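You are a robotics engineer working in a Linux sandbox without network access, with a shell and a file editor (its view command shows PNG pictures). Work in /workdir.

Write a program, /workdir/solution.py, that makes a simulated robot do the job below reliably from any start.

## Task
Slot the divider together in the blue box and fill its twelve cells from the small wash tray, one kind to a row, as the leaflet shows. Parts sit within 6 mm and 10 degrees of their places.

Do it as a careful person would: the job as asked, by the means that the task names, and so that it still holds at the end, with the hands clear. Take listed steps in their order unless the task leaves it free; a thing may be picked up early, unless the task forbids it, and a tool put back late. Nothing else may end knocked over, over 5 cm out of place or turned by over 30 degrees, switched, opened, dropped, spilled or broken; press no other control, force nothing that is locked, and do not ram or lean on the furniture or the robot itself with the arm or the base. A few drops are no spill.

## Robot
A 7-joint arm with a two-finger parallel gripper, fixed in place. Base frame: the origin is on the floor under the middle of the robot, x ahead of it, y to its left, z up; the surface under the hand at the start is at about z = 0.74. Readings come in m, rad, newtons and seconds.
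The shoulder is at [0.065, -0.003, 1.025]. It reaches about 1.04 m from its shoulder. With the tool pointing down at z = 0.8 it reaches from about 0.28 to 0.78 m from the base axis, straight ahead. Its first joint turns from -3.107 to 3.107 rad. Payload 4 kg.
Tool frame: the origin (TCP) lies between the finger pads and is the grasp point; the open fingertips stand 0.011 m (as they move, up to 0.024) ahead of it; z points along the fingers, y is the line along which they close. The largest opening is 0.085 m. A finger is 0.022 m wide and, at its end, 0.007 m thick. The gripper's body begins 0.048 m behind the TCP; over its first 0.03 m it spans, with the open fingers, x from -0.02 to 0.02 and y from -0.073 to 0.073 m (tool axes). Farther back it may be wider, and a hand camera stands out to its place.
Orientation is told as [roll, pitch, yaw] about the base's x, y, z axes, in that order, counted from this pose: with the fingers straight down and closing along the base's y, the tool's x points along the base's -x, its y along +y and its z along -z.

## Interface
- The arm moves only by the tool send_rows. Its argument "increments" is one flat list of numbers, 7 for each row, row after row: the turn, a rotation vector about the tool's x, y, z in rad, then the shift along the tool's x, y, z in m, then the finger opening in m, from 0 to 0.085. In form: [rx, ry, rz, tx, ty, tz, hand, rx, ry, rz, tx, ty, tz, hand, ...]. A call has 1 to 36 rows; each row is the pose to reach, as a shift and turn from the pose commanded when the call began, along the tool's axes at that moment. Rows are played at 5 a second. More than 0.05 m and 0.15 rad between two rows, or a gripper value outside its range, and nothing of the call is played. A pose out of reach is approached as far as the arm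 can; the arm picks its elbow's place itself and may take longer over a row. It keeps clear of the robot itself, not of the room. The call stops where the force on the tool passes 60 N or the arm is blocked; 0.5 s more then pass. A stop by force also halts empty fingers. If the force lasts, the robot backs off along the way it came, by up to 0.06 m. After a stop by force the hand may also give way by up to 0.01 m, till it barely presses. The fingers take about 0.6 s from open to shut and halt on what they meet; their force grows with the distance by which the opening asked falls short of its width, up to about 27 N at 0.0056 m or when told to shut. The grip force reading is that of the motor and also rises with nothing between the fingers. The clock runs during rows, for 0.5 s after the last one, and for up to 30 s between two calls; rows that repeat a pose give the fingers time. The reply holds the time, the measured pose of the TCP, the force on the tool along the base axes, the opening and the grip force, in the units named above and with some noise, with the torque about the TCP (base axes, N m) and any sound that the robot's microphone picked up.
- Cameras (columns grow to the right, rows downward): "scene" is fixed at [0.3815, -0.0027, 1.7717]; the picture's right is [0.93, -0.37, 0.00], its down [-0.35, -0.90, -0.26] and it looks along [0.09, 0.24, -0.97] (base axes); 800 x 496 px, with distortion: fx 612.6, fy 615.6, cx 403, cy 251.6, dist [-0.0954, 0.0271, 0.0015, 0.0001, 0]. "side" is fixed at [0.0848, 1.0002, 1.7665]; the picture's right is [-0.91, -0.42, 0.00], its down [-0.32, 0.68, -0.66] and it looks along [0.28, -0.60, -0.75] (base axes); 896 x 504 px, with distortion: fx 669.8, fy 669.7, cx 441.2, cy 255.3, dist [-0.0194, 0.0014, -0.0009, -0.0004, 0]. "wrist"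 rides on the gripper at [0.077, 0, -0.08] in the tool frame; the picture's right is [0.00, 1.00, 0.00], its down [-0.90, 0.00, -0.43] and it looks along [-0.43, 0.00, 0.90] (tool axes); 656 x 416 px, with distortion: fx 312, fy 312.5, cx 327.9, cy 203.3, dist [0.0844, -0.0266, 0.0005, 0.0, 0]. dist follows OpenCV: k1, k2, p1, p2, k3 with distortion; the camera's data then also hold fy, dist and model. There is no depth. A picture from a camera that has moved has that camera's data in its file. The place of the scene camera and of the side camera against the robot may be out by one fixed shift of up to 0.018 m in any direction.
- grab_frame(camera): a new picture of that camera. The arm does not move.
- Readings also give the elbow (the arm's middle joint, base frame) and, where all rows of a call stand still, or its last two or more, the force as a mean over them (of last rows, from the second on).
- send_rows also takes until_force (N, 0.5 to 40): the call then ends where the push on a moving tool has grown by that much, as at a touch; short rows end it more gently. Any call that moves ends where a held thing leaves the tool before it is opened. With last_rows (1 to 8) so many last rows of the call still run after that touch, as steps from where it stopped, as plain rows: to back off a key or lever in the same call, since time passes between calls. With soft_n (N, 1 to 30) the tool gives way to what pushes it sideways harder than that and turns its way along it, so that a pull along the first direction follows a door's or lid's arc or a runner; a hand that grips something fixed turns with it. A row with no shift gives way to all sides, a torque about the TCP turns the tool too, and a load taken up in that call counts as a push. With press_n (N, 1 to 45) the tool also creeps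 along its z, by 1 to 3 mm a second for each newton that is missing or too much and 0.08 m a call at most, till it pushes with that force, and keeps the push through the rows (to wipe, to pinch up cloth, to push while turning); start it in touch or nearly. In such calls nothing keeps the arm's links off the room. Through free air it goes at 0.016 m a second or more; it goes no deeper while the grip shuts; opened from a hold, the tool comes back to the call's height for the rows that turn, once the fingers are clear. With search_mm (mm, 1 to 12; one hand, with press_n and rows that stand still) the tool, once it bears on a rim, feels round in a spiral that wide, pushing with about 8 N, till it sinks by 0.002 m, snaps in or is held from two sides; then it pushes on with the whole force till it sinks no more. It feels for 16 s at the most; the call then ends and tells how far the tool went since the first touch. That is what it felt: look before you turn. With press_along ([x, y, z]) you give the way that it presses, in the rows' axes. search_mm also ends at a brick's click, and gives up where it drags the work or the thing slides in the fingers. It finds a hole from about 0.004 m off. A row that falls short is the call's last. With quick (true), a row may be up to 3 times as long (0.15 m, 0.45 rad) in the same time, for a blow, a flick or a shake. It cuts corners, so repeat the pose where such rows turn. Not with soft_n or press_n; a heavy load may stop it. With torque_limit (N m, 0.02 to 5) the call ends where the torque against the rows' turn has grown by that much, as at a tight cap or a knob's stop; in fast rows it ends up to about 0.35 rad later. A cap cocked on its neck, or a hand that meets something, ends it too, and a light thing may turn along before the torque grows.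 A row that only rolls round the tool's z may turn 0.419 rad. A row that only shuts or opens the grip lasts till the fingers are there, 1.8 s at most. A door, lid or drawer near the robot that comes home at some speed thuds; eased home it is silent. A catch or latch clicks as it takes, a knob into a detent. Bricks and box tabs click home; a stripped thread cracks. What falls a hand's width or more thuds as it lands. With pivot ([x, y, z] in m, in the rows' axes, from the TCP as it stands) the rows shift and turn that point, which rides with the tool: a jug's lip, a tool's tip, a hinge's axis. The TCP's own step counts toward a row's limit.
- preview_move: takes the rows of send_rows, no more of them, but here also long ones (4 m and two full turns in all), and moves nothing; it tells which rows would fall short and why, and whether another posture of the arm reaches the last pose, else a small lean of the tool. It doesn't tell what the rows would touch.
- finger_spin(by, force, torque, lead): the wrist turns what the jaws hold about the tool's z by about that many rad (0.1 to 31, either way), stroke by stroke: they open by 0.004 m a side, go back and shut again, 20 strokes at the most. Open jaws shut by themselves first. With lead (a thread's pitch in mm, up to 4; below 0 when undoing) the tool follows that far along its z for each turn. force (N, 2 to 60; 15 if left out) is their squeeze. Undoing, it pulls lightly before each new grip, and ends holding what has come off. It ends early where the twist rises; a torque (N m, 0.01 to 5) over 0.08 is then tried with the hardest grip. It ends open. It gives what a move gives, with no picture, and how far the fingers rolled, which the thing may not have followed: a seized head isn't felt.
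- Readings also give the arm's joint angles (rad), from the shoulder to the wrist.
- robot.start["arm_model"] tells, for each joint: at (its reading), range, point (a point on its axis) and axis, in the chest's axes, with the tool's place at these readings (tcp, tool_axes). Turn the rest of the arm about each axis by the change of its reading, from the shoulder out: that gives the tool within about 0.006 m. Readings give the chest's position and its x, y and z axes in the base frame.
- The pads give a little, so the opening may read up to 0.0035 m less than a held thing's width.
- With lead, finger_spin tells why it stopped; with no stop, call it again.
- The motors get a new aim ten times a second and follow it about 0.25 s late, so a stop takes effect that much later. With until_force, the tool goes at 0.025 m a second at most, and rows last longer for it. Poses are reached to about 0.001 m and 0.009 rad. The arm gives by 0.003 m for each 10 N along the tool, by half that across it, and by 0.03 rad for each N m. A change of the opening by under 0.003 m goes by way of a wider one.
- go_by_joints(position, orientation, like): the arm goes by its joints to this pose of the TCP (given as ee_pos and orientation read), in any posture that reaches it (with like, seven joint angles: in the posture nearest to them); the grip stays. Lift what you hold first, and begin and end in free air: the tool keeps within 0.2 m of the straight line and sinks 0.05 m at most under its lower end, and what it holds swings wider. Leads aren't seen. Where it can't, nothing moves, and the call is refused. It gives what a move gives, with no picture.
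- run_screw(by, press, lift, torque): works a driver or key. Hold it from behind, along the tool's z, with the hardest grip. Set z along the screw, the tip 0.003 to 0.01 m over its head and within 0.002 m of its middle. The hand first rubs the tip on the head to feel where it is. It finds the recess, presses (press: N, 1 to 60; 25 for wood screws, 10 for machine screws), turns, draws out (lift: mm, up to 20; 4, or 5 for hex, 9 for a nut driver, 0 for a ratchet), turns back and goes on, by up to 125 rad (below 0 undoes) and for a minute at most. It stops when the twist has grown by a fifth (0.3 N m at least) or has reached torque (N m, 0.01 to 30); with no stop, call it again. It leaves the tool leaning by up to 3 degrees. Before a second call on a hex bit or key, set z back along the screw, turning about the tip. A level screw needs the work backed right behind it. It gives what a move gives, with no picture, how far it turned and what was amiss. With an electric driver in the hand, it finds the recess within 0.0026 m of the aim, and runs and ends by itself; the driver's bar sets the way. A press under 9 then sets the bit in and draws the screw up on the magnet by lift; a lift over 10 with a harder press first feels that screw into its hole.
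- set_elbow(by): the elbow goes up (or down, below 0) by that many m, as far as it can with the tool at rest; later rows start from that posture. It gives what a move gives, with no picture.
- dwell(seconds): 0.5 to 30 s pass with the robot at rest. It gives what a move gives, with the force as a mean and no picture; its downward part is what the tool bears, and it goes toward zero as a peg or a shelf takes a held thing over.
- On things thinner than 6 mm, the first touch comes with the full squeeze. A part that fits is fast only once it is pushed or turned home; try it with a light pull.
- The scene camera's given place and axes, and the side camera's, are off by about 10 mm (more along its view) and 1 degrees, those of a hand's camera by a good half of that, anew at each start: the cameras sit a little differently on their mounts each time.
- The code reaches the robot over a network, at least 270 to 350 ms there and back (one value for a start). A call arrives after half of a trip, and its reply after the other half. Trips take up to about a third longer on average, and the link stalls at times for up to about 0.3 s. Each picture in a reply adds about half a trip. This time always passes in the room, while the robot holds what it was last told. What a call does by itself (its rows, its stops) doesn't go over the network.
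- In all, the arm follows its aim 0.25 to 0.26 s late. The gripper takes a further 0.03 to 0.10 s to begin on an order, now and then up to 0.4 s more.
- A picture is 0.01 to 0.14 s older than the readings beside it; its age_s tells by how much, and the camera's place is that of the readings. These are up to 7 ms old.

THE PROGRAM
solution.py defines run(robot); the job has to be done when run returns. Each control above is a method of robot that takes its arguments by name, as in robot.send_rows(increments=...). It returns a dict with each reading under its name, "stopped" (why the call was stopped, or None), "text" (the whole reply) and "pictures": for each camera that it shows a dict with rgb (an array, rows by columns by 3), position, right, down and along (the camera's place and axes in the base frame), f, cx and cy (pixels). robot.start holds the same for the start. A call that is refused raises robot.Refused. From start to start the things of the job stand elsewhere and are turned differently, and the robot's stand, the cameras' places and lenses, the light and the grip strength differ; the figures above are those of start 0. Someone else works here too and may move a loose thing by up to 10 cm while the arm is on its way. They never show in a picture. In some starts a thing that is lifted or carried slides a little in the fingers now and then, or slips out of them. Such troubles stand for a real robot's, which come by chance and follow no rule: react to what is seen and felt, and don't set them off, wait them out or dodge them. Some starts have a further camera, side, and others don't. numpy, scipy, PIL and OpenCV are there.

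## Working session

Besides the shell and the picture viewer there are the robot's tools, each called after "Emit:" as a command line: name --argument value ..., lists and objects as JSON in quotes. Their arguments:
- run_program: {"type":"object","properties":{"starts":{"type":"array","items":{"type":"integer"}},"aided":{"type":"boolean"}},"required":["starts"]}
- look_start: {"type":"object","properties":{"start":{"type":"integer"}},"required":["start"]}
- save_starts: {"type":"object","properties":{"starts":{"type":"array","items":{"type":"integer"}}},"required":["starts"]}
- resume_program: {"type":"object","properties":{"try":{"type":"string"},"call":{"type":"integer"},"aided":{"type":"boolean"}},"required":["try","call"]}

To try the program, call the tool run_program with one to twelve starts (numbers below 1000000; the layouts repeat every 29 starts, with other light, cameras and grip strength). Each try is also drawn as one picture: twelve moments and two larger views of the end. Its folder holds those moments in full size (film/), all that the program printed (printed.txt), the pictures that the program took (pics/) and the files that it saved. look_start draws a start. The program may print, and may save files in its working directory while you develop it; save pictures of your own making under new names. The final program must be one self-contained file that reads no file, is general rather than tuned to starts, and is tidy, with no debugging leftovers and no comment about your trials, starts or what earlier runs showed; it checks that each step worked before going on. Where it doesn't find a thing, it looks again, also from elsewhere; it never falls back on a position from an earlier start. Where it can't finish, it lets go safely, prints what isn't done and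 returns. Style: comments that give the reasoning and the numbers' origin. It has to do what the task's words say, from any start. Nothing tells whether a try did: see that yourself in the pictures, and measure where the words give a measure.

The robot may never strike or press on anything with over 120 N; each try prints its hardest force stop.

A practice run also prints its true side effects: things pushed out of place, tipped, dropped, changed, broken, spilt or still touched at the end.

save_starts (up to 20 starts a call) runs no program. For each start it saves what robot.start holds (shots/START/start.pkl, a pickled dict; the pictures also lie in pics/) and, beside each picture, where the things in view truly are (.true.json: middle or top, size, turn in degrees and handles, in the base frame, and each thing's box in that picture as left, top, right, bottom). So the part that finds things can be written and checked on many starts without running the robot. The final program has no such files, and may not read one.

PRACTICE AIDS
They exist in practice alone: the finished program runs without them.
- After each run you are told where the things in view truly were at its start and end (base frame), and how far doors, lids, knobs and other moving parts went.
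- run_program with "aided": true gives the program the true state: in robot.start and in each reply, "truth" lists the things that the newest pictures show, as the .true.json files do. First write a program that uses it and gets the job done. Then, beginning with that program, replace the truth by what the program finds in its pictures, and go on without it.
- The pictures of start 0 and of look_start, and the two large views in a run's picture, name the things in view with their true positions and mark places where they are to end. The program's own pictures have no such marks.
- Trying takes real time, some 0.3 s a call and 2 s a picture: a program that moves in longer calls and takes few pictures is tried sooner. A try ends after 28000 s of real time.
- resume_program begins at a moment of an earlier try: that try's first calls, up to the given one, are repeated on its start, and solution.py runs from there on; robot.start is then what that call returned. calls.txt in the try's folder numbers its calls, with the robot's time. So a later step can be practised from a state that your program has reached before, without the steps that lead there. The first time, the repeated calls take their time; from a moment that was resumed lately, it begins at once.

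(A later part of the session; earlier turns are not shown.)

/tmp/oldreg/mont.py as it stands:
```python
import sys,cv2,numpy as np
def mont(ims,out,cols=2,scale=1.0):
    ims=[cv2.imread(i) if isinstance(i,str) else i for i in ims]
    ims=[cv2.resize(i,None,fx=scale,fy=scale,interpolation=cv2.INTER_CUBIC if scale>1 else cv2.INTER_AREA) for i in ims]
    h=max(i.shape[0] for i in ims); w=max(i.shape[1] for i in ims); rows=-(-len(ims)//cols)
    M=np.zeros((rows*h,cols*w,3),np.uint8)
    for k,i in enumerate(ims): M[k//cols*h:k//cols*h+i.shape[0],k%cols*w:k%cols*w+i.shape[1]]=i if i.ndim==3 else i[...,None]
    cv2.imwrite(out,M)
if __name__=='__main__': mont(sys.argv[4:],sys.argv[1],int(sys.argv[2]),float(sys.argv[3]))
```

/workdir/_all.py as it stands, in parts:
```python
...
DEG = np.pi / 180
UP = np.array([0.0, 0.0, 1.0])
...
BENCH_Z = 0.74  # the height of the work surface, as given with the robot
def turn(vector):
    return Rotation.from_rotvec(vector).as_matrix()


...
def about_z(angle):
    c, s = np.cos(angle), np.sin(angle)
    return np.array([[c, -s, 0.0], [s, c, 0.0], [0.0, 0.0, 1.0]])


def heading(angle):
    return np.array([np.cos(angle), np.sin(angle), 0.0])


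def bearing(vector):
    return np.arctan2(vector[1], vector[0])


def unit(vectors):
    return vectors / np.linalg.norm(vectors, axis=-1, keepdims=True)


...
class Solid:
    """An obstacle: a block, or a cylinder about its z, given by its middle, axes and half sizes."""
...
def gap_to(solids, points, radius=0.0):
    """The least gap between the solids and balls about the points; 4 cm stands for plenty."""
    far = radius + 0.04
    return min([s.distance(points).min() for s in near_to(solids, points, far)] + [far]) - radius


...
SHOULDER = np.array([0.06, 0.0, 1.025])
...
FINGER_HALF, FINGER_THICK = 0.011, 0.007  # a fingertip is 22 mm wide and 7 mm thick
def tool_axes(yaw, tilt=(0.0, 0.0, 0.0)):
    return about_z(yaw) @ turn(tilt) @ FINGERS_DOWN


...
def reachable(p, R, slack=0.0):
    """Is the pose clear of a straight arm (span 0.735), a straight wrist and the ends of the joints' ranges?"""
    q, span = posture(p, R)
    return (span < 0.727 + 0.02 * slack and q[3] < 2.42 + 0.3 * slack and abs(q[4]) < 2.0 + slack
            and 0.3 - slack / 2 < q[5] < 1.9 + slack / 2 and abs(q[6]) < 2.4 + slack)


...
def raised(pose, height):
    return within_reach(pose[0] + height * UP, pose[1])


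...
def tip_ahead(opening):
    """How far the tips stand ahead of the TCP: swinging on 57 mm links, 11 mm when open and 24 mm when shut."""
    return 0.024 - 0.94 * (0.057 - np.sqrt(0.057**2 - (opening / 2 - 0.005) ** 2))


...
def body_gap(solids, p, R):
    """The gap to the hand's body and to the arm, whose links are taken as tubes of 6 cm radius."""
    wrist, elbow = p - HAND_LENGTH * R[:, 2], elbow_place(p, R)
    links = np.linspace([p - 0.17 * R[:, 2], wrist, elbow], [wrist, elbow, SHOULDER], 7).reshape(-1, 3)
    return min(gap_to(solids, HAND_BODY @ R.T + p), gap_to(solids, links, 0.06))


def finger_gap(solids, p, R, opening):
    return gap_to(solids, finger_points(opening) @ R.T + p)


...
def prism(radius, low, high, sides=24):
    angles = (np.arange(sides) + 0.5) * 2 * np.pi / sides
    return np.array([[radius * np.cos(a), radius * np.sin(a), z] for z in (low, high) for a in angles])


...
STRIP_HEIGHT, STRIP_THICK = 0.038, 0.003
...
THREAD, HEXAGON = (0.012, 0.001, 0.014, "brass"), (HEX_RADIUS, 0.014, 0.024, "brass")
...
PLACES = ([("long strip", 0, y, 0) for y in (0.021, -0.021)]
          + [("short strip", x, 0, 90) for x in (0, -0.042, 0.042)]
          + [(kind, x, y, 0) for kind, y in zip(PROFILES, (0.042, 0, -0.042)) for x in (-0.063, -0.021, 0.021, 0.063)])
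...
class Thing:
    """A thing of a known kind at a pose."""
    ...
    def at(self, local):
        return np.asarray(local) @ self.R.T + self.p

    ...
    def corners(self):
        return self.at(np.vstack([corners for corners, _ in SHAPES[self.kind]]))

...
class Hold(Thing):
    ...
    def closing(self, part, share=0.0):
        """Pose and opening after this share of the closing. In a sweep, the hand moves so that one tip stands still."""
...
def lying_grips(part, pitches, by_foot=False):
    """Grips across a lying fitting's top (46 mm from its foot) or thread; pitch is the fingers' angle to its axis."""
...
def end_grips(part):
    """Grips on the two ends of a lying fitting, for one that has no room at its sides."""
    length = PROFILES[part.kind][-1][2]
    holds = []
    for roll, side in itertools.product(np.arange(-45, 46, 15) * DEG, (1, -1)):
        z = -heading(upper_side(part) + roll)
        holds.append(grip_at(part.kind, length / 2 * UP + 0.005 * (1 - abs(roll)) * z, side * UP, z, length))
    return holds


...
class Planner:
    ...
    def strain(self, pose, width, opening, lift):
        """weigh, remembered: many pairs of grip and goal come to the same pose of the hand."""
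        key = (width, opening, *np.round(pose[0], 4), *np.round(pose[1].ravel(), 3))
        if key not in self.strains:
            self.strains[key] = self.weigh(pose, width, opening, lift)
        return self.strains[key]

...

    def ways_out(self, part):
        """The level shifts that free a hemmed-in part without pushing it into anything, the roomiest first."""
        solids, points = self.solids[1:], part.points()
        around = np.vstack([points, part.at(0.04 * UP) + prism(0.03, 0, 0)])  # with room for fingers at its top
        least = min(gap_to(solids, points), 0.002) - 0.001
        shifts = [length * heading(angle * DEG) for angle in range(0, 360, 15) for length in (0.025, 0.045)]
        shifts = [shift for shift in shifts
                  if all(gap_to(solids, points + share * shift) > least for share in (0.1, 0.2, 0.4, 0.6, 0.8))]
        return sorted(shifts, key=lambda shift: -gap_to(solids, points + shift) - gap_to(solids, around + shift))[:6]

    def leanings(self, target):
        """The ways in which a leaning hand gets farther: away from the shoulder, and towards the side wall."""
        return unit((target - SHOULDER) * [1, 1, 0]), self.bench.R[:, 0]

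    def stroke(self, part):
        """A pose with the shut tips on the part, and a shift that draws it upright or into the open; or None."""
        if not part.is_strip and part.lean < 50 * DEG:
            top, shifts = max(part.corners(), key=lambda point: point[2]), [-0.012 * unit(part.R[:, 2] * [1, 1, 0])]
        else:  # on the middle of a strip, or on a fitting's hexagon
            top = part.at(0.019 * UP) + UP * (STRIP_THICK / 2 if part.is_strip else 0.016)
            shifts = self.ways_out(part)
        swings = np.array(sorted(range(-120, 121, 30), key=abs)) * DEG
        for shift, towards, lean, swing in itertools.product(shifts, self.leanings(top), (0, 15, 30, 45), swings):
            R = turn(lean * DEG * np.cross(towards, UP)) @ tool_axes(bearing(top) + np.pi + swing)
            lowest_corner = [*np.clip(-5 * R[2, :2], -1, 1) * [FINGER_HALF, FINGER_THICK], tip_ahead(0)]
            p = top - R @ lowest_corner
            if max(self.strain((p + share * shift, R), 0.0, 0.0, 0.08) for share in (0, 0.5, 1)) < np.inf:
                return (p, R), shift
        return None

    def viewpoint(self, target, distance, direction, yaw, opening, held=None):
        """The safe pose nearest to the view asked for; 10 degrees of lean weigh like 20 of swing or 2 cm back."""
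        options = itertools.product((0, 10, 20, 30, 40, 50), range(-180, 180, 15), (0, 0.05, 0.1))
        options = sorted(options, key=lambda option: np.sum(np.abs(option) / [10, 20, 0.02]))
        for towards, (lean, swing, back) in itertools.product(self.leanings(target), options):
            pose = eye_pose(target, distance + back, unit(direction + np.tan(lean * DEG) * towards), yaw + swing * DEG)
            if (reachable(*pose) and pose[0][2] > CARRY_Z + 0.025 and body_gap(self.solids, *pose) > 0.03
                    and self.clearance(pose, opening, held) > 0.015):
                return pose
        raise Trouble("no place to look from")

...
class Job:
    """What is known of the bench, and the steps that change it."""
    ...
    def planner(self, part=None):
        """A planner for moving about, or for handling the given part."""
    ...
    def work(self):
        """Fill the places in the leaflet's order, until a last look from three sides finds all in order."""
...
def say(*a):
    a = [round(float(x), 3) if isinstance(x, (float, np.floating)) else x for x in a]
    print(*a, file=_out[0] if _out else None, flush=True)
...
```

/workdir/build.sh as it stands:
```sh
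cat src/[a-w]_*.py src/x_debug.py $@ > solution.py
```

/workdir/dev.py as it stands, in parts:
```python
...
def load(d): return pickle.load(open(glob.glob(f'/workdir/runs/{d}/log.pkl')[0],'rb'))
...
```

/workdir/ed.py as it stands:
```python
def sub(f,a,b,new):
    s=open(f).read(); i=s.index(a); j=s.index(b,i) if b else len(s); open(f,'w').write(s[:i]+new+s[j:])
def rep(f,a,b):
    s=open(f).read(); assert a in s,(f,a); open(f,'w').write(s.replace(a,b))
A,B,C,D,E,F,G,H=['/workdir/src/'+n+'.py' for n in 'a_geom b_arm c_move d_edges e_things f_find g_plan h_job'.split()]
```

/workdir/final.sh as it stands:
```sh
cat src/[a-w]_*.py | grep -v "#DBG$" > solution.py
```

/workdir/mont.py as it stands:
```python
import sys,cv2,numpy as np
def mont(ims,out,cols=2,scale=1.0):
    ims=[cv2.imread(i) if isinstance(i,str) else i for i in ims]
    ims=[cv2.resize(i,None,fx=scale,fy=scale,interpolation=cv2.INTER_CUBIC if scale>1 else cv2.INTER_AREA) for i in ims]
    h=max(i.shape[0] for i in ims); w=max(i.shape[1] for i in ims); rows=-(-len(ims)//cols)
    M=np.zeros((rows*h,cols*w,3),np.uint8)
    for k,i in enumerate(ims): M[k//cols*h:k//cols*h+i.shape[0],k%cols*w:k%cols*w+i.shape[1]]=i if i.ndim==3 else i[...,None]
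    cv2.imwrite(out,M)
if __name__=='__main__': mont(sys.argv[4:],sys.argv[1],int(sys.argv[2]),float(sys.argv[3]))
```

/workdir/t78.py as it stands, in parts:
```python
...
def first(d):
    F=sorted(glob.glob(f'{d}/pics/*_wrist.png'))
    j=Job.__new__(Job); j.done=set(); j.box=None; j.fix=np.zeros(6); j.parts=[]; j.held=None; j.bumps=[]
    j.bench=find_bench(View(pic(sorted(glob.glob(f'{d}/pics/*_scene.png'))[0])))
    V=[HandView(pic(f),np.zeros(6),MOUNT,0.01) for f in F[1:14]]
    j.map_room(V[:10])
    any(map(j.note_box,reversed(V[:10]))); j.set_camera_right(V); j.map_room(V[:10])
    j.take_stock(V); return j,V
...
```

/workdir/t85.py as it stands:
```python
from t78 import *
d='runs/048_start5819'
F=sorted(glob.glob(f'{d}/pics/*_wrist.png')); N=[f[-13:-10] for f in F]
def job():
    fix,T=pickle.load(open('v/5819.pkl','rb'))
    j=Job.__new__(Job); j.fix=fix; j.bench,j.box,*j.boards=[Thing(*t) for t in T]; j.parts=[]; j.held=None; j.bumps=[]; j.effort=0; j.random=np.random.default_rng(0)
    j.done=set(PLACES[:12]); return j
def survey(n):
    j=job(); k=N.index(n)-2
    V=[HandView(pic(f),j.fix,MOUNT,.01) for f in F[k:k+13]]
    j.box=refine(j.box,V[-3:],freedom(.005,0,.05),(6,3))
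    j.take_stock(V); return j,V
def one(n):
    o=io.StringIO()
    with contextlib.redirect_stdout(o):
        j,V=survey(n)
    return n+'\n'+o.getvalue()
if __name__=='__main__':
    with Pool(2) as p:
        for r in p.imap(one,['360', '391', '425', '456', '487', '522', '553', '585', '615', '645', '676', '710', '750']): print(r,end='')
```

```bash
cd /workdir && cat > /tmp/q.py <<'E'
from dev import *
for r in np.arange(.78,1.03,.02):
    row=[]
    for z,lift in ((.01,.082),(.03,.08),(.03,.0)):
        ok=[]
        for lean in range(0,80):
            top=np.array([.06+r,0,BENCH_Z+z]); R=turn(lean*DEG*np.cross(heading(0),UP))@tool_axes(np.pi); p=top-R[:,2]*.02
            if reachable(p,R) and reachable(*raised((p,R),lift)): ok.append(lean)
        row.append(ok and (ok[0],ok[-1],len(ok)))
    print(round(r,2),row)
E
./py /tmp/q.py
```

```text
0.78 [(10, 32, 23), (10, 33, 24), (10, 33, 24)]
0.8 [(14, 33, 20), (14, 34, 21), (14, 34, 21)]
0.82 [(17, 35, 19), (17, 36, 20), (17, 36, 20)]
0.84 [(21, 37, 17), (21, 38, 18), (21, 38, 18)]
0.86 [(24, 39, 16), (25, 39, 15), (25, 39, 15)]
0.88 [(28, 40, 13), (28, 41, 14), (28, 41, 14)]
0.9 [(32, 42, 11), (32, 43, 12), (32, 43, 12)]
0.92 [(36, 45, 10), (36, 45, 10), (36, 45, 10)]
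0.94 [(41, 47, 7), (41, 48, 8), (41, 48, 8)]
0.96 [(46, 50, 5), (46, 50, 5), (46, 50, 5)]
0.98 [(52, 53, 2), (51, 53, 3), (51, 53, 3)]
1.0 [[], [], []]
1.02 [[], [], []]
```

```bash
cd /workdir && cat > /tmp/e.py <<'E'
from ed import *
sub(G,'    def ways_out(self, part):','    def leanings(self, target):','''    def ways_out(self, part):
        """The best level shifts for a part that is hemmed in or too far off. None pushes it into anything."""
        solids, points = self.solids[1:], part.points()
        around = np.vstack([points, part.at(0.04 * UP) + prism(0.03, 0, 0)])  # with room for fingers at its top
        least = min(gap_to(solids, points), 0.002) - 0.001

        def cost(shift):  # beyond 0.75 m from the shoulder the hand has to lean, which rules out more and more grips
            room = sum(min(gap_to(solids, hull + shift), 0.03) for hull in (points, around))
            return 2 * max(np.linalg.norm((part.middle + shift - SHOULDER)[:2]), 0.75) - room

        shifts = [length * heading(angle * DEG) for angle in range(0, 360, 15) for length in (0.025, 0.045)]
        shifts = [shift for shift in shifts
                  if all(gap_to(solids, points + share * shift) > least for share in (0.1, 0.2, 0.4, 0.6, 0.8))]
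        return sorted(shifts, key=cost)[:6]

''')
sub(G,'    def stroke(self, part):','    def viewpoint(','''    def touches(self, point):
        """Yields poses with the lowest corner of the shut tips on a point, the most upright first.

        Near the end of the reach only a few degrees of lean are left to choose from, hence the fine steps.
        """
        outward, to_wall = self.leanings(point)
        ways = outward, to_wall, about_z(25 * DEG) @ outward, about_z(-25 * DEG) @ outward
        for lean, towards, swing in itertools.product(range(0, 55, 5), ways, sorted(range(-120, 121, 30), key=abs)):
            R = turn(lean * DEG * np.cross(towards, UP)) @ tool_axes(bearing(point) + np.pi + swing * DEG)
            yield point - R @ [*np.clip(-5 * R[2, :2], -1, 1) * [FINGER_HALF, FINGER_THICK], tip_ahead(0)], R

    def stroke(self, part):
        """A pose with the shut tips on the part, and a shift that draws it upright or into the open; or None."""
        shifts = self.ways_out(part)
        if part.is_strip:
            tops = [part.at(STRIP_HEIGHT / 2 * UP) + STRIP_THICK / 2 * UP]
        elif part.lean > 50 * DEG:  # on the hexagon, or else on the thread
            tops = [part.at(0.019 * UP) + 0.016 * UP, part.at(0.007 * UP) + THREAD[0] * UP]
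        else:
            tops, shifts = [max(part.corners(), key=lambda point: point[2])], [-0.012 * unit(part.R[:, 2] * [1, 1, 0])]
        for shift, top in itertools.product(shifts, tops):
            for p, R in self.touches(top):
                if all(self.strain((p + share * shift, R), 0.0, 0.0, 0.08) < np.inf for share in (0, 1, 0.5)):
                    return (p, R), shift
        return None

''')
rep(G,"np.arange(-45, 46, 15) * DEG, (1, -1)):\n        z = -heading","np.arange(-45, 46, 7.5) * DEG, (1, -1)):\n        z = -heading")
E
./py /tmp/e.py; time ./py t88.py
```

```text
0 [-0.22  0.39] r 0.86 dir 159: [  0 -45][25  0][-25   0][25  0][-25   0][25  0][-25   0][25  0] STUCK 53s
1 [-0.15  0.49] r 0.98 dir -59:  STUCK 7s
2 [-0.11  0.43] r 0.94 dir -53: [-23 -39][-32 -32] OK 20s
4 [-0.03  0.42] r 0.97 dir -111:  STUCK 6s
5 [-0.07  0.47] r 0.99 dir 80:  STUCK 6s
7 [-0.12  0.48] r 0.98 dir 171:  STUCK 7s
8 [-0.07  0.48] r 1.00 dir 34:  STUCK 7s
9 [-0.05  0.38] r 0.92 dir 115: [-32 -32] OK 13s
10 [-0.03  0.37] r 0.92 dir -162: [-23 -39] OK 7s
11 [-0.12  0.39] r 0.90 dir 78: [-32 -32][-23 -39][-23 -39] OK 27s
13 [-0.06  0.48] r 1.01 dir -173:  STUCK 7s
16 [-0.13  0.4 ] r 0.91 dir -74: [-23 -39] OK 12s
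18 [-0.18  0.45] r 0.93 dir -10: [  0 -45][  0 -45] OK 19s
19 [-0.17  0.49] r 0.97 dir -13:  STUCK 6s
23 [-0.1   0.44] r 0.95 dir -61: [-23 -39][-23 -39] OK 19s
24 [-0.15  0.43] r 0.92 dir 96: [  0 -45][-23 -39] OK 19s
25 [-0.18  0.33] r 0.82 dir -39: [-45   0][24  6] OK 20s
27 [-0.1   0.38] r 0.90 dir -62: [-32 -32] OK 13s
28 [-0.06  0.48] r 1.01 dir 170:  STUCK 7s
29 [-0.18  0.39] r 0.88 dir -102: [-12 -43][-22 -12][-23 -39][ 22 -39] OK 27s
32 [-0.2   0.45] r 0.92 dir -122: [ 22 -39] OK 7s
33 [-0.16  0.43] r 0.91 dir -143: [-12 -43] OK 8s
36 [-0.18  0.45] r 0.93 dir 73: [ 12 -43][  0 -45][-32 -32][-23 -39] OK 36s
37 [-0.1   0.44] r 0.96 dir -82: [-23 -39] OK 13s
39 [-0.15  0.42] r 0.91 dir -60: [-23 -39][-23 -39] OK 22s
31
real	3m55.062s
user	7m28.905s
sys	0m0.200s
```

```bash
cd /workdir && cat > /tmp/e.py <<'E'
from ed import *
rep(G,"# beyond 0.75 m from the shoulder the hand has to lean, which rules out more and more grips","# past 0.85 m from the shoulder the hand must lean so much that few grips are left")
rep(G,"SHOULDER)[:2]), 0.75) - room","SHOULDER)[:2]), 0.85) - room")
E
./py /tmp/e.py; time ./py t88.py
```

```text
0 [-0.22  0.39] r 0.86 dir 159: [ 39 -23][24  6][-22 -12][22 12][-22 -12][22 12][-22 -12][22 12] STUCK 53s
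1 [-0.15  0.49] r 0.98 dir -59:  STUCK 6s
2 [-0.11  0.43] r 0.94 dir -53: [-23 -39][-39 -22] OK 20s
4 [-0.03  0.42] r 0.97 dir -111:  STUCK 6s
5 [-0.07  0.47] r 0.99 dir 80:  STUCK 6s
7 [-0.12  0.48] r 0.98 dir 171:  STUCK 6s
8 [-0.07  0.48] r 1.00 dir 34:  STUCK 6s
9 [-0.05  0.38] r 0.92 dir 115: [-32 -32] OK 12s
10 [-0.03  0.37] r 0.92 dir -162: [-23 -39] OK 7s
11 [-0.12  0.39] r 0.90 dir 78: [-32 -32][-22 -12][24  6][-24   6][24 -6][-24   6][24 -6][-24   6] STUCK 49s
13 [-0.06  0.48] r 1.01 dir -173:  STUCK 6s
16 [-0.13  0.4 ] r 0.91 dir -74: [-23 -39] OK 13s
18 [-0.18  0.45] r 0.93 dir -10: [  0 -45][  0 -45] OK 18s
19 [-0.17  0.49] r 0.97 dir -13:  STUCK 6s
23 [-0.1   0.44] r 0.95 dir -61: [-23 -39][-23 -39] OK 18s
24 [-0.15  0.43] r 0.92 dir 96: [  0 -45][ -6 -24] OK 18s
25 [-0.18  0.33] r 0.82 dir -39: [ 6 24] OK 12s
27 [-0.1   0.38] r 0.90 dir -62: [-32 -32] OK 12s
28 [-0.06  0.48] r 1.01 dir 170:  STUCK 6s
29 [-0.18  0.39] r 0.88 dir -102: [  0 -25] OK 12s
32 [-0.2   0.45] r 0.92 dir -122: [ 22 -39] OK 6s
33 [-0.16  0.43] r 0.91 dir -143: [-12 -43] OK 7s
36 [-0.18  0.45] r 0.93 dir 73: [ 12 -43][  0 -45][24 -6] OK 24s
37 [-0.1   0.44] r 0.96 dir -82: [-23 -39] OK 12s
39 [-0.15  0.42] r 0.91 dir -60: [-23 -39][  0 -25] OK 18s
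30
real	3m41.381s
user	6m59.979s
sys	0m0.181s
```

```bash
cd /workdir && cat > t89.py <<'E'
from t88 import *
part=real; j.parts.append(part); p0=part.p.copy()
for sh in ([39,-23],[63,-17],[63,20],[63,50]):
    part.p=p0+j.bench.R@[sh[0]/1e3,sh[1]/1e3,0]; pl=j.planner(part); print(sh,'bottom',part.bottom,'gap',gap_to(pl.solids[1:],part.points()))
    for pitch in (46,54,62,70):
        row=[]
        for h in lying_grips(part,[pitch]):
            pose=h.closing(part)[0]
            if reachable(*pose): row.append((round(1e3*body_gap(pl.everything,*pose)),round(1e3*finger_gap(pl.solids[:1],*pose,.032),1),round(1e3*finger_gap(pl.solids[1:],*pose,.032))))
        print('  ',pitch,np.array(row).tolist())
E
./py t89.py
```

```text
[39, -23] bottom 0.7358395336420364 gap 0.016916507869758176
   46 [[-7.0, 2.2, 0.0], [-6.0, 2.2, 0.0], [-6.0, -0.7, -2.0], [-6.0, -0.7, -2.0]]
   54 [[-8.0, 2.2, 4.0], [-9.0, 2.2, 4.0], [-12.0, -0.6, -7.0], [-12.0, -0.6, -7.0]]
   62 [[-1.0, 2.3, 3.0], [-18.0, -0.6, -12.0], [2.0, -0.6, 0.0]]
   70 [[-4.0, 2.3, -1.0], [13.0, -0.6, 2.0]]
[63, -17] bottom 0.7358395336420364 gap 0.03
   46 [[-5.0, 2.2, 1.0], [-6.0, 2.2, 1.0], [-11.0, -0.7, -7.0], [-11.0, -0.7, -7.0]]
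   54 [[-1.0, 2.2, 7.0], [-1.0, 2.2, 7.0], [-17.0, -0.6, -11.0], [-17.0, -0.6, -11.0]]
   62 [[-1.0, 2.3, 5.0], [8.0, -0.6, 4.0]]
   70 [[13.0, -0.6, 6.0]]
[63, 20] bottom 0.7358395336420364 gap 0.03867434397848907
   46 [[-21.0, 2.2, -17.0], [-21.0, 2.2, -17.0], [-29.0, -0.7, -30.0], [-29.0, -0.7, -30.0]]
   54 [[-22.0, 2.2, -17.0], [0.0, -0.6, 0.0]]
   62 [[-1.0, -0.6, 2.0]]
   70 []
[63, 50] bottom 0.7358395336420364 gap 0.03864951320091742
   46 [[-30.0, 2.2, -20.0], [-30.0, 2.2, -20.0]]
   54 [[-30.0, 2.2, -19.0], [-17.0, -0.6, -11.0]]
   62 []
   70 []
```

```bash
cd /workdir && awk '$1>=318 && $1<=345' runs/048_start5819/calls.txt | tr '\n' ';'; cat src/x_debug.py | head -60; sh build.sh
```

```text
318 596.8 s send_rows;319 597.1 s grab_frame;320 600.7 s send_rows;321 602.2 s set_elbow;322 602.5 s grab_frame;323 605.0 s send_rows;324 605.3 s grab_frame;325 607.7 s send_rows;326 607.9 s grab_frame;327 610.1 s send_rows;328 610.4 s grab_frame;329 612.9 s send_rows;330 613.1 s grab_frame;331 614.7 s send_rows;332 615.0 s grab_frame;333 619.8 s send_rows;334 620.1 s grab_frame;335 623.4 s send_rows;336 623.6 s grab_frame;337 626.9 s send_rows;338 627.2 s grab_frame;339 644.1 s send_rows;340 645.7 s send_rows;341 651.1 s send_rows;342 651.4 s grab_frame;343 653.9 s send_rows;344 654.2 s grab_frame;345 657.1 s send_rows;

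import pickle, time, traceback
np.set_printoptions(precision=2, suppress=True, linewidth=220)
_log = []; _out = []
def say(*a):
    a = [round(float(x), 3) if isinstance(x, (float, np.floating)) else x for x in a]
    print(*a, file=_out[0] if _out else None, flush=True)
def _pack(t): return t and (t.kind, t.p.copy(), t.R.copy())
def record(job, pic):
    pic = dict(pic); S = [f.name for f in traceback.extract_stack()]
    tag = ('refind' if 'find_box_again' in S else ('hover' if job.held else 'done') if 'track_box' in S else 'inspect' if 'inspect' in S else
           ('strip' if 'look_at' in S else 'above') if 'reach_for' in S else 'box' if 'look_round' in S else 'survey')
    _log.append(dict(pictures={'wrist': pic}, tag=tag or '', reading=job.arm.reply, fix=job.fix, bench=_pack(job.bench), box=_pack(job.box), held=_pack(job.held),
                     boards=[_pack(b) for b in job.boards], parts=[_pack(p) for p in job.parts], done=set(job.done)))
    say('   pic', len(_log) - 1, tag)
def against(job, p):
    T = job.arm.reply.get('truth')
    if not T: return ''
    c = p.at([0, 0, .023 if p.kind == 'box' else .019 if 'strip' in p.kind else PROFILES[p.kind][-1][2] / 2])
    t = min((t for t in T if p.kind.split()[0] in t['name']), key=lambda t: np.linalg.norm(t['centre'] - c), default=None)
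    if t is None or np.linalg.norm(t['centre'] - c) > .03: return 'T?'
    return f"T{((c - t['centre']) * 1e3).round(1)} {wrap(p.yaw - t['yaw'] * DEG, np.pi / 3 if p.kind in PROFILES else np.pi) / DEG:.1f} tilt {t['tilt']}"
def final(job):
    T = job.arm.reply.get('truth')
    if not T: return
    N = {'long divider strip':'long strip','short divider strip':'short strip','brass hose tail':'hose tail','red capped nipple':'red nipple','green collared coupling':'green coupling'}
    b = [t for t in T if 'box' in t['name']][0]; y = job.box.yaw + wrap(b['yaw'] * DEG - job.box.yaw, np.pi)
    box = Thing('box', [*b['centre'][:2], BENCH_Z], about_z(y)); E = []
    for t in T:
        if t['name'] in N:
            g = min((seat(box, p) for p in PLACES if p[0] == N[t['name']]), key=lambda g: np.linalg.norm(g.p[:2] - t['centre'][:2]))
            E.append([np.linalg.norm(g.p - [*t['centre'][:2], t['foot_top_z'][0]]) * 1e3, abs(wrap(g.yaw - t['yaw'] * DEG, symmetry(g.kind))) / DEG, t['tilt']])
    say('FINAL', len(E), 'worst mm/yaw/tilt', np.max(E, 0))
_run = run
def run(robot):
    _out[:] = [open('out.txt', 'w')]; _log.clear(); t0 = time.process_time()
    try: _run(robot)
    except Exception: say('CRASH', traceback.format_exc()); raise
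    finally:
        say('cpu', time.process_time() - t0)
        pickle.dump(dict(log=_log, start=robot.start), open('log.pkl', 'wb'))
```

```bash
cd /workdir && ls src; awk '$1>=299 && $1<=318' runs/048_start5819/calls.txt | tr '\n' ';'; for f in src/y_*; do echo "== $f"; head -c 1500 $f; done | head -80
```

```text
a_geom.py
b_arm.py
c_move.py
d_edges.py
e_things.py
f_find.py
g_plan.py
h_job.py
x_collect.py
x_debug.py
x_drop.py
x_exp.py
x_fast.py
x_go.py
x_proto.py
x_put.py
x_res.py
299 558.7 s send_rows;300 559.0 s grab_frame;301 565.6 s send_rows;302 565.9 s grab_frame;303 567.7 s send_rows;304 570.3 s send_rows;305 571.3 s send_rows;306 573.0 s send_rows;307 575.0 s send_rows;308 576.6 s send_rows;309 579.2 s send_rows;310 580.8 s send_rows;311 582.6 s send_rows;312 587.1 s send_rows;313 587.4 s grab_frame;314 591.1 s send_rows;315 591.4 s grab_frame;316 593.8 s send_rows;317 594.1 s grab_frame;318 596.8 s send_rows;== src/y_*head: cannot open 'src/y_*' for reading: No such file or directory
```

```bash
cd /workdir && cat src/x_res.py; echo ======; cat src/x_drop.py; echo =====; cat src/x_put.py
```

```text
def resumed(robot, run, k):
    import glob
    D = pickle.load(open(glob.glob(f'/workdir/runs/{run}/log.pkl')[0], 'rb')); r = D['log'][k]; T = lambda t: t and Thing(*t)
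    j = Job(robot)
    j.bench, j.box, j.boards, j.parts, j.done, j.fix = T(r['bench']), T(r['box']), [T(b) for b in r['boards']], [T(p) for p in r['parts']], set(r['done']), r['fix']
    S = [i for i in range(k + 1) if D['log'][i]['tag'] in ('survey', 'box')][-10:]
    j.clutter = Clutter(j.bench, [HandView(D['log'][i]['pictures']['wrist'], j.fix, CAMERA_AT, D['log'][i]['reading']['gripper_width']) for i in S], [j.box,*j.known_parts()])
    return j
def truth_of(job, name):
    return [(np.round(np.array(t['centre']) * 1e3, 1), t['tilt']) for t in job.arm.reply.get('truth', []) if name in t['name'] and t['tilt'] > 3]
======

DROPS = dict(KINDS)
def _run(robot):
    rng = np.random.default_rng(int(abs(robot.start['pictures']['scene']['f']) * 1000) + SEED)
    job = Job(robot); budget = dict(DROPS); pick0, track0 = job.pick, job.track_box
    state = dict(at=None, n=-1)
    def drop(where):
        say('DROP', job.held.kind, where); state['at'] = None
        w = job.arm.width
        if rng.random() < .5: job.arm.play([job.arm.aim] * 3, w + .004)
        else: job.arm.play(between(job.arm.aim, (job.arm.aim[0] + [*rng.uniform(-.04, .04, 2), .02], job.arm.aim[1]), .015), w + .004)
        job.arm.rest(0.0); job.check_hold()
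    def pick(part, held, opening):
        pick0(part, held, opening)
        key = 'strip' if part.kind in STRIP_HALF else 'fit'
        if len(job.done) > state['n'] and part.lean < .1:
            state['n'] = len(job.done)
            if rng.random() < budget.get(key, 0):
                state['at'] = rng.choice(WHERE)
                if state['at'] == 'lift': drop('lift')
                if state['at'] == 'way':
                    t = rng.uniform(.2, .8); p, R = job.arm.aim; q = p + t * (job.box.p - p) * [1, 1, 0] + .03 * UP
                    with contextlib.suppress(Trouble): job.travel((q, R))
                    drop('way')
    lower0 = job.lower
    def lower(goal, entry):
        if state['at'] == 'box':
            p, R = raised(hand_for(job.held, goal), lift_for(goal))
            job.travel((p + [*rng.uniform(-.02, .02, 2), .01], R)); drop('box')
        return lower0(goal, entry)
    step0 = job.step
    class Stop(Exception): pass
    def step(kind):
        if kind in PROFILES and 'fit' not in DROPS: raise Stop
        step0(kind)
    job.pick, job.lower, job.step = pick, lower, step
    survey0 = job.survey; cnt = collections.Counter()
    def survey():
        cnt[len(job.done)] += 1
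        if cnt[len(job.done)] > 5: raise Stop
        survey0()
    job.survey = survey
    with contextlib.suppress(Stop, Trouble): job.begin(); job.work()
    say("RESULT", len(job.done))
print = (lambda P: lambda *a, **k: P(*a, **k) if k.get('file') else None)(print)
=====


def _run(robot):
    job = resumed(robot, '032_start2006', 15)
    r = pickle.load(open('/workdir/runs/032_start2006/log.pkl', 'rb'))['log'][15]
    job.held = Hold('long strip', np.zeros(3), np.eye(3), STRIP_THICK); _, job.held.p, job.held.R = r['held']
    job.arm.opening = 0.0
    job.source = Thing('long strip', [0.643, 0.372, .752], about_z(-75 * DEG))
    say('T', [t for t in robot.start['truth'] if 'long' in t['name']])
    with contextlib.suppress(Trouble): job.confirm(job.put_in(PLACES[:2]))
    say("RESULT", len(job.done))
```

```bash
cd /workdir && cat > src/x_5819.py <<'E'


def _run(robot):
    fix, T = pickle.load(open('/workdir/v/5819.pkl', 'rb'))
    j = Job(robot); j.fix = fix; j.bench, j.box, *j.boards = [Thing(*t) for t in T]; j.done = set(PLACES[:12])
    class C: rims = bulk = Solid(np.array([9., 9, 9]), np.eye(3), [.01, .01, .01])
    j.clutter = C
    step0 = j.step
    class Stop(Exception): pass
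    def step(kind):
        if kind != 'red nipple': raise Stop
        step0(kind)
    j.step = step
    with contextlib.suppress(Stop, Trouble): j.work()
    say("RESULT", len(j.done))
E
sh build.sh src/x_5819.py
```

```text
(no output)
```

Emit:
resume_program --try "048_start5819" --call 310 --aided true

```text
start 5819: the program ran to its end; ended at 828 s after 97 calls; force stops 0; side effects: none; picture: runs/049_start5819/film.png
truly, at the start (base frame, m): blue divider box middle [0.598, 0.396, 0.763], turned -43.0 degrees; long divider strip middle [0.439, 0.608, 0.771], turned -35.0 degrees; long divider strip middle [0.417, 0.577, 0.771], turned -35.0 degrees; short divider strip middle [0.395, 0.546, 0.771], turned -35.0 degrees; short divider strip middle [0.374, 0.515, 0.771], turned -35.0 degrees; short divider strip middle [0.352, 0.483, 0.771], turned -35.0 degrees; brass hose tail middle [0.507, 0.186, 0.77], turned -59.0 degrees; brass hose tail middle [0.656, 0.195, 0.776], turned 157.0 degrees; brass hose tail middle [0.576, 0.219, 0.77], turned 131.0 degrees; brass hose tail middle [0.506, 0.27, 0.77], turned 62.0 degrees; red capped nipple middle [0.649, 0.024, 0.769], turned -1.0 degrees; red capped nipple middle [0.91, 0.327, 0.769], turned 65.0 degrees; red capped nipple middle [0.722, 0.343, 0.769], turned -169.0 degrees; red capped nipple middle [0.863, 0.103, 0.769], turned 92.0 degrees; green collared coupling middle [0.732, 0.012, 0.768], turned -55.0 degrees; green collared coupling middle [0.733, 0.272, 0.774], turned 160.0 degrees
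truly, at the end (base frame, m): blue divider box middle [0.597, 0.397, 0.763], turned -44.0 degrees; long divider strip middle [0.611, 0.412, 0.765], turned -44.0 degrees; long divider strip middle [0.582, 0.381, 0.765], turned 136.0 degrees; short divider strip middle [0.627, 0.367, 0.765], turned -134.0 degrees; short divider strip middle [0.596, 0.396, 0.765], turned -134.0 degrees; short divider strip middle [0.566, 0.426, 0.765], turned -134.0 degrees; brass hose tail middle [0.611, 0.442, 0.776], turned -45.0 degrees; brass hose tail middle [0.581, 0.47, 0.776], turned -164.0 degrees; brass hose tail middle [0.671, 0.383, 0.776], turned 141.0 degrees; brass hose tail middle [0.64, 0.413, 0.776], turned 77.0 degrees; red capped nipple middle [0.581, 0.41, 0.775], turned 17.0 degrees; red capped nipple middle [0.641, 0.352, 0.775], turned 138.0 degrees; red capped nipple middle [0.612, 0.381, 0.775], turned -164.0 degrees; red capped nipple middle [0.553, 0.441, 0.775], turned 76.0 degrees; green collared coupling middle [0.732, 0.012, 0.768], turned -55.0 degrees; green collared coupling middle [0.733, 0.272, 0.774], turned 160.0 degrees
```

```bash
cd /workdir && grep -v "   pic\|   play" runs/049_start5819/out.txt | cut -c1-200; grep -A9 DRAG runs/049_start5819/out.txt | cut -c1-220 | head -24
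```

```text
   box [-0.13 -0.94  0.  ] -0.088 0.97 T[-0.8 -0.1  0. ] 0.2 tilt 0
   box [ 1.   -0.16  0.  ] -0.049 0.98 T[-0.2 -0.9  0. ] 0.2 tilt 0
   box [0.3  0.49 0.  ] -0.034 0.987 T[ 0.3 -0.8  0. ] 0.1 tilt 0
box [596.93 396.18 740.  ] -43.823 fix [-1.36 -2.24 -2.61 -8.75 -8.14 -4.53] [0.73 0.98 0.98]
   seated? ('hose tail', 0.063, 0.042, 0) [-0.73 -0.1   0.  ] 4.432 0.867 T[-0.1  0.3  0. ] -0.4 tilt 0
   seated? ('red nipple', -0.063, 0, 0) [0.46 1.97 0.  ] 0.285 0.813 T[ 0.2 -0.1  0. ] 0.5 tilt 0
   seated? ('red nipple', 0.021, 0, 0) [ 0.44 -0.38  0.  ] 0.607 0.664 T[0.1 0.1 0. ] 0.8 tilt 0
   seated? ('hose tail', -0.063, 0.042, 0) [0.68 0.   0.  ] -0.104 0.844 T[ 0.  -0.4  0. ] 0.1 tilt 0
   seated? ('hose tail', 0.021, 0.042, 0) [-1.12 -0.56  0.  ] 1.077 0.844 T[-0.  -0.7  0. ] 0.3 tilt 0
   seated? ('red nipple', -0.021, 0, 0) [ 0.15 -0.93  0.  ] 1.034 0.708 T[ 0.2 -0.1  0. ] 0.2 tilt 0
   seated? ('hose tail', -0.021, 0.042, 0) [-0.27  0.3   0.  ] -0.775 0.849 T[-0.1 -0.6  0. ] 0.4 tilt 0
      try fit_fallen red nipple [0.87 0.33 0.75] 92.16 [0.95 0.87]
SURVEY done 12 parts {'green coupling': 4, 'red nipple': 1} [('red nipple', 92)]
== red nipple [0.87 0.33 0.75] 92
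   inspect [0.87 0.33 0.76] 91.161 0.632 0.808 T[1.1 0.3 0.9] 0.4 tilt 91
   DRAG [ 38.97 -22.51   0.  ]
== red nipple [0.88 0.28 0.76] 91
   inspect [0.87 0.31 0.76] 94.303 0.839 0.79 T[ 0.7 -0.1  1.1] 28.9 tilt 96
   DRAG [ 21.65 -12.5    0.  ]
== red nipple [0.88 0.29 0.76] 94
   inspect [0.88 0.29 0.76] 95.053 0.837 0.846 T[0.7 0.4 1.1] -19.1 tilt 96
   plan pitch -70 0.032 via (array([-0.63,  0.06,  0.  ]), 0)
   above [-0.03 -0.05 -0.38] 0.033 0.721 0.835 T[1.1 0.4 1.1] -19.1 tilt 96
== red nipple [0.33 0.39 0.74] 0
   plan pitch 12 0.043 via None
   above [-1.5  -0.59  0.  ] 2.971 0.788 0.755 T[0.9 1.2 0. ] -1.0 tilt 0
   hold [0. 0. 0.] 0.71 T[ 0.8  0.4 -0.5] -1.7 tilt 0 T[ 0.8  0.4 -0.5] -1.7 tilt 0
   box [-0.48  0.2   0.  ] 0.018 0.982 T[-0.3 -0.3  0. ] 0.2 tilt 0
   box [-0.14 -0.19  0.  ] 0.011 0.98 T[-0.5 -0.4  0. ] 0.2 tilt 0
   seated? ('red nipple', 0.063, 0, 0) [-0.53 -0.81  0.  ] 1.882 0.656 T[0.  0.8 0. ] 0.1 tilt 0
RESULT 13
cpu 31.492
   DRAG [ 38.97 -22.51   0.  ]
   play 30  t 668.7 err [-0.82 -0.62 -1.64] [-2.81  1.08 -2.67] z 0.876 F [ 1.1 -0.6 -0.2] w 0.0 
   play 15 {'until_force': 4.0} t 672.5 err [-0.02  0.28 -1.24] [-2.81  1.08 -2.67] z 0.805 F [ 0.4 -0.6 -0.9] w 0.0 
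   play 9 {'until_force': 3} t 675.2 err [0.38 0.38 4.46] [-2.81  1.08 -2.67] z 0.794 F [0.5 0.3 0.7] w 0.0 stopped in row 9: the force on the tool changed by
   play 1  t 676.2 err [-0.4 -0.1  2. ] [ 3.06 -2.94  0.42] z 0.794 F [ 1.1 -0.2  2.9] w 0.0 
   play 23 {'until_force': 10} t 681.6 err [-0.95 -0.43  0.1 ] [ 0.9  -0.25 -0.64] z 0.792 F [-0.1  0.   0. ] w 0.0 
   play 5  t 683.4 err [ 0.05 -0.63 -0.4 ] [ 0.9  -0.25  1.36] z 0.872 F [ 0.1 -0.4 -0.1] w 0.0 
== red nipple [0.88 0.28 0.76] 91
   play 16  t 687.4 err [-1.29 -0.48 -0.45] [ 5.68 -0.57 -1.66] z 0.884 F [-0.4  0.3  0.2] w 0.0 
   pic 16 inspect
--
   DRAG [ 21.65 -12.5    0.  ]
   play 24  t 713.0 err [-0.64 -0.15  0.36] [-0.04  0.56  6.16] z 0.878 F [-1.  -0.2  0.6] w 0.0 
   play 15 {'until_force': 4.0} t 716.8 err [-0.94 -0.95  0.36] [ 7.58 -5.57  1.28] z 0.806 F [ 0.6 -0.5  0.8] w 0.0 
   play 9 {'until_force': 3} t 719.3 err [-0.34 -0.55  6.76] [5.74 2.27 1.68] z 0.797 F [-0.1  0.3  0.9] w 0.0 stopped in row 9: the force on the tool changed by
   play 1  t 720.3 err [0.3 0.  1.9] [-0.18 -2.19 -0.42] z 0.797 F [ 0.5 -1.   3.1] w 0.0 
   play 13 {'until_force': 10} t 723.7 err [-0.27  2.65  1.5 ] [-2.39 -4.05  2.31] z 0.796 F [0.7 1.3 2.5] w 0.0 
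   play 5  t 725.5 err [-0.67  0.95  0.1 ] [-5.93  0.77  1.42] z 0.875 F [-0.8  0.2  0. ] w 0.0 
== red nipple [0.88 0.29 0.76] 94
   play 21  t 730.5 err [-0.75  0.23 -0.35] [-2.36 -2.66 -0.57] z 0.884 F [-0.5 -1.6  0.3] w 0.0 
   pic 19 inspect
```

```bash
cd /workdir && sh final.sh && ./py lint.py | grep -v " top$"; cp solution.py old/solution_050.py; printf "\nKINDS={'fit':0.4,'strip':0.15}; SEED=7; WHERE=['lift','lift','way','box']\n" > /tmp/k.py; sh build.sh /tmp/k.py src/x_drop.py
```

```text
unused ['_', 'run']
self attrs undefined {'mean'}
long [] words []
```

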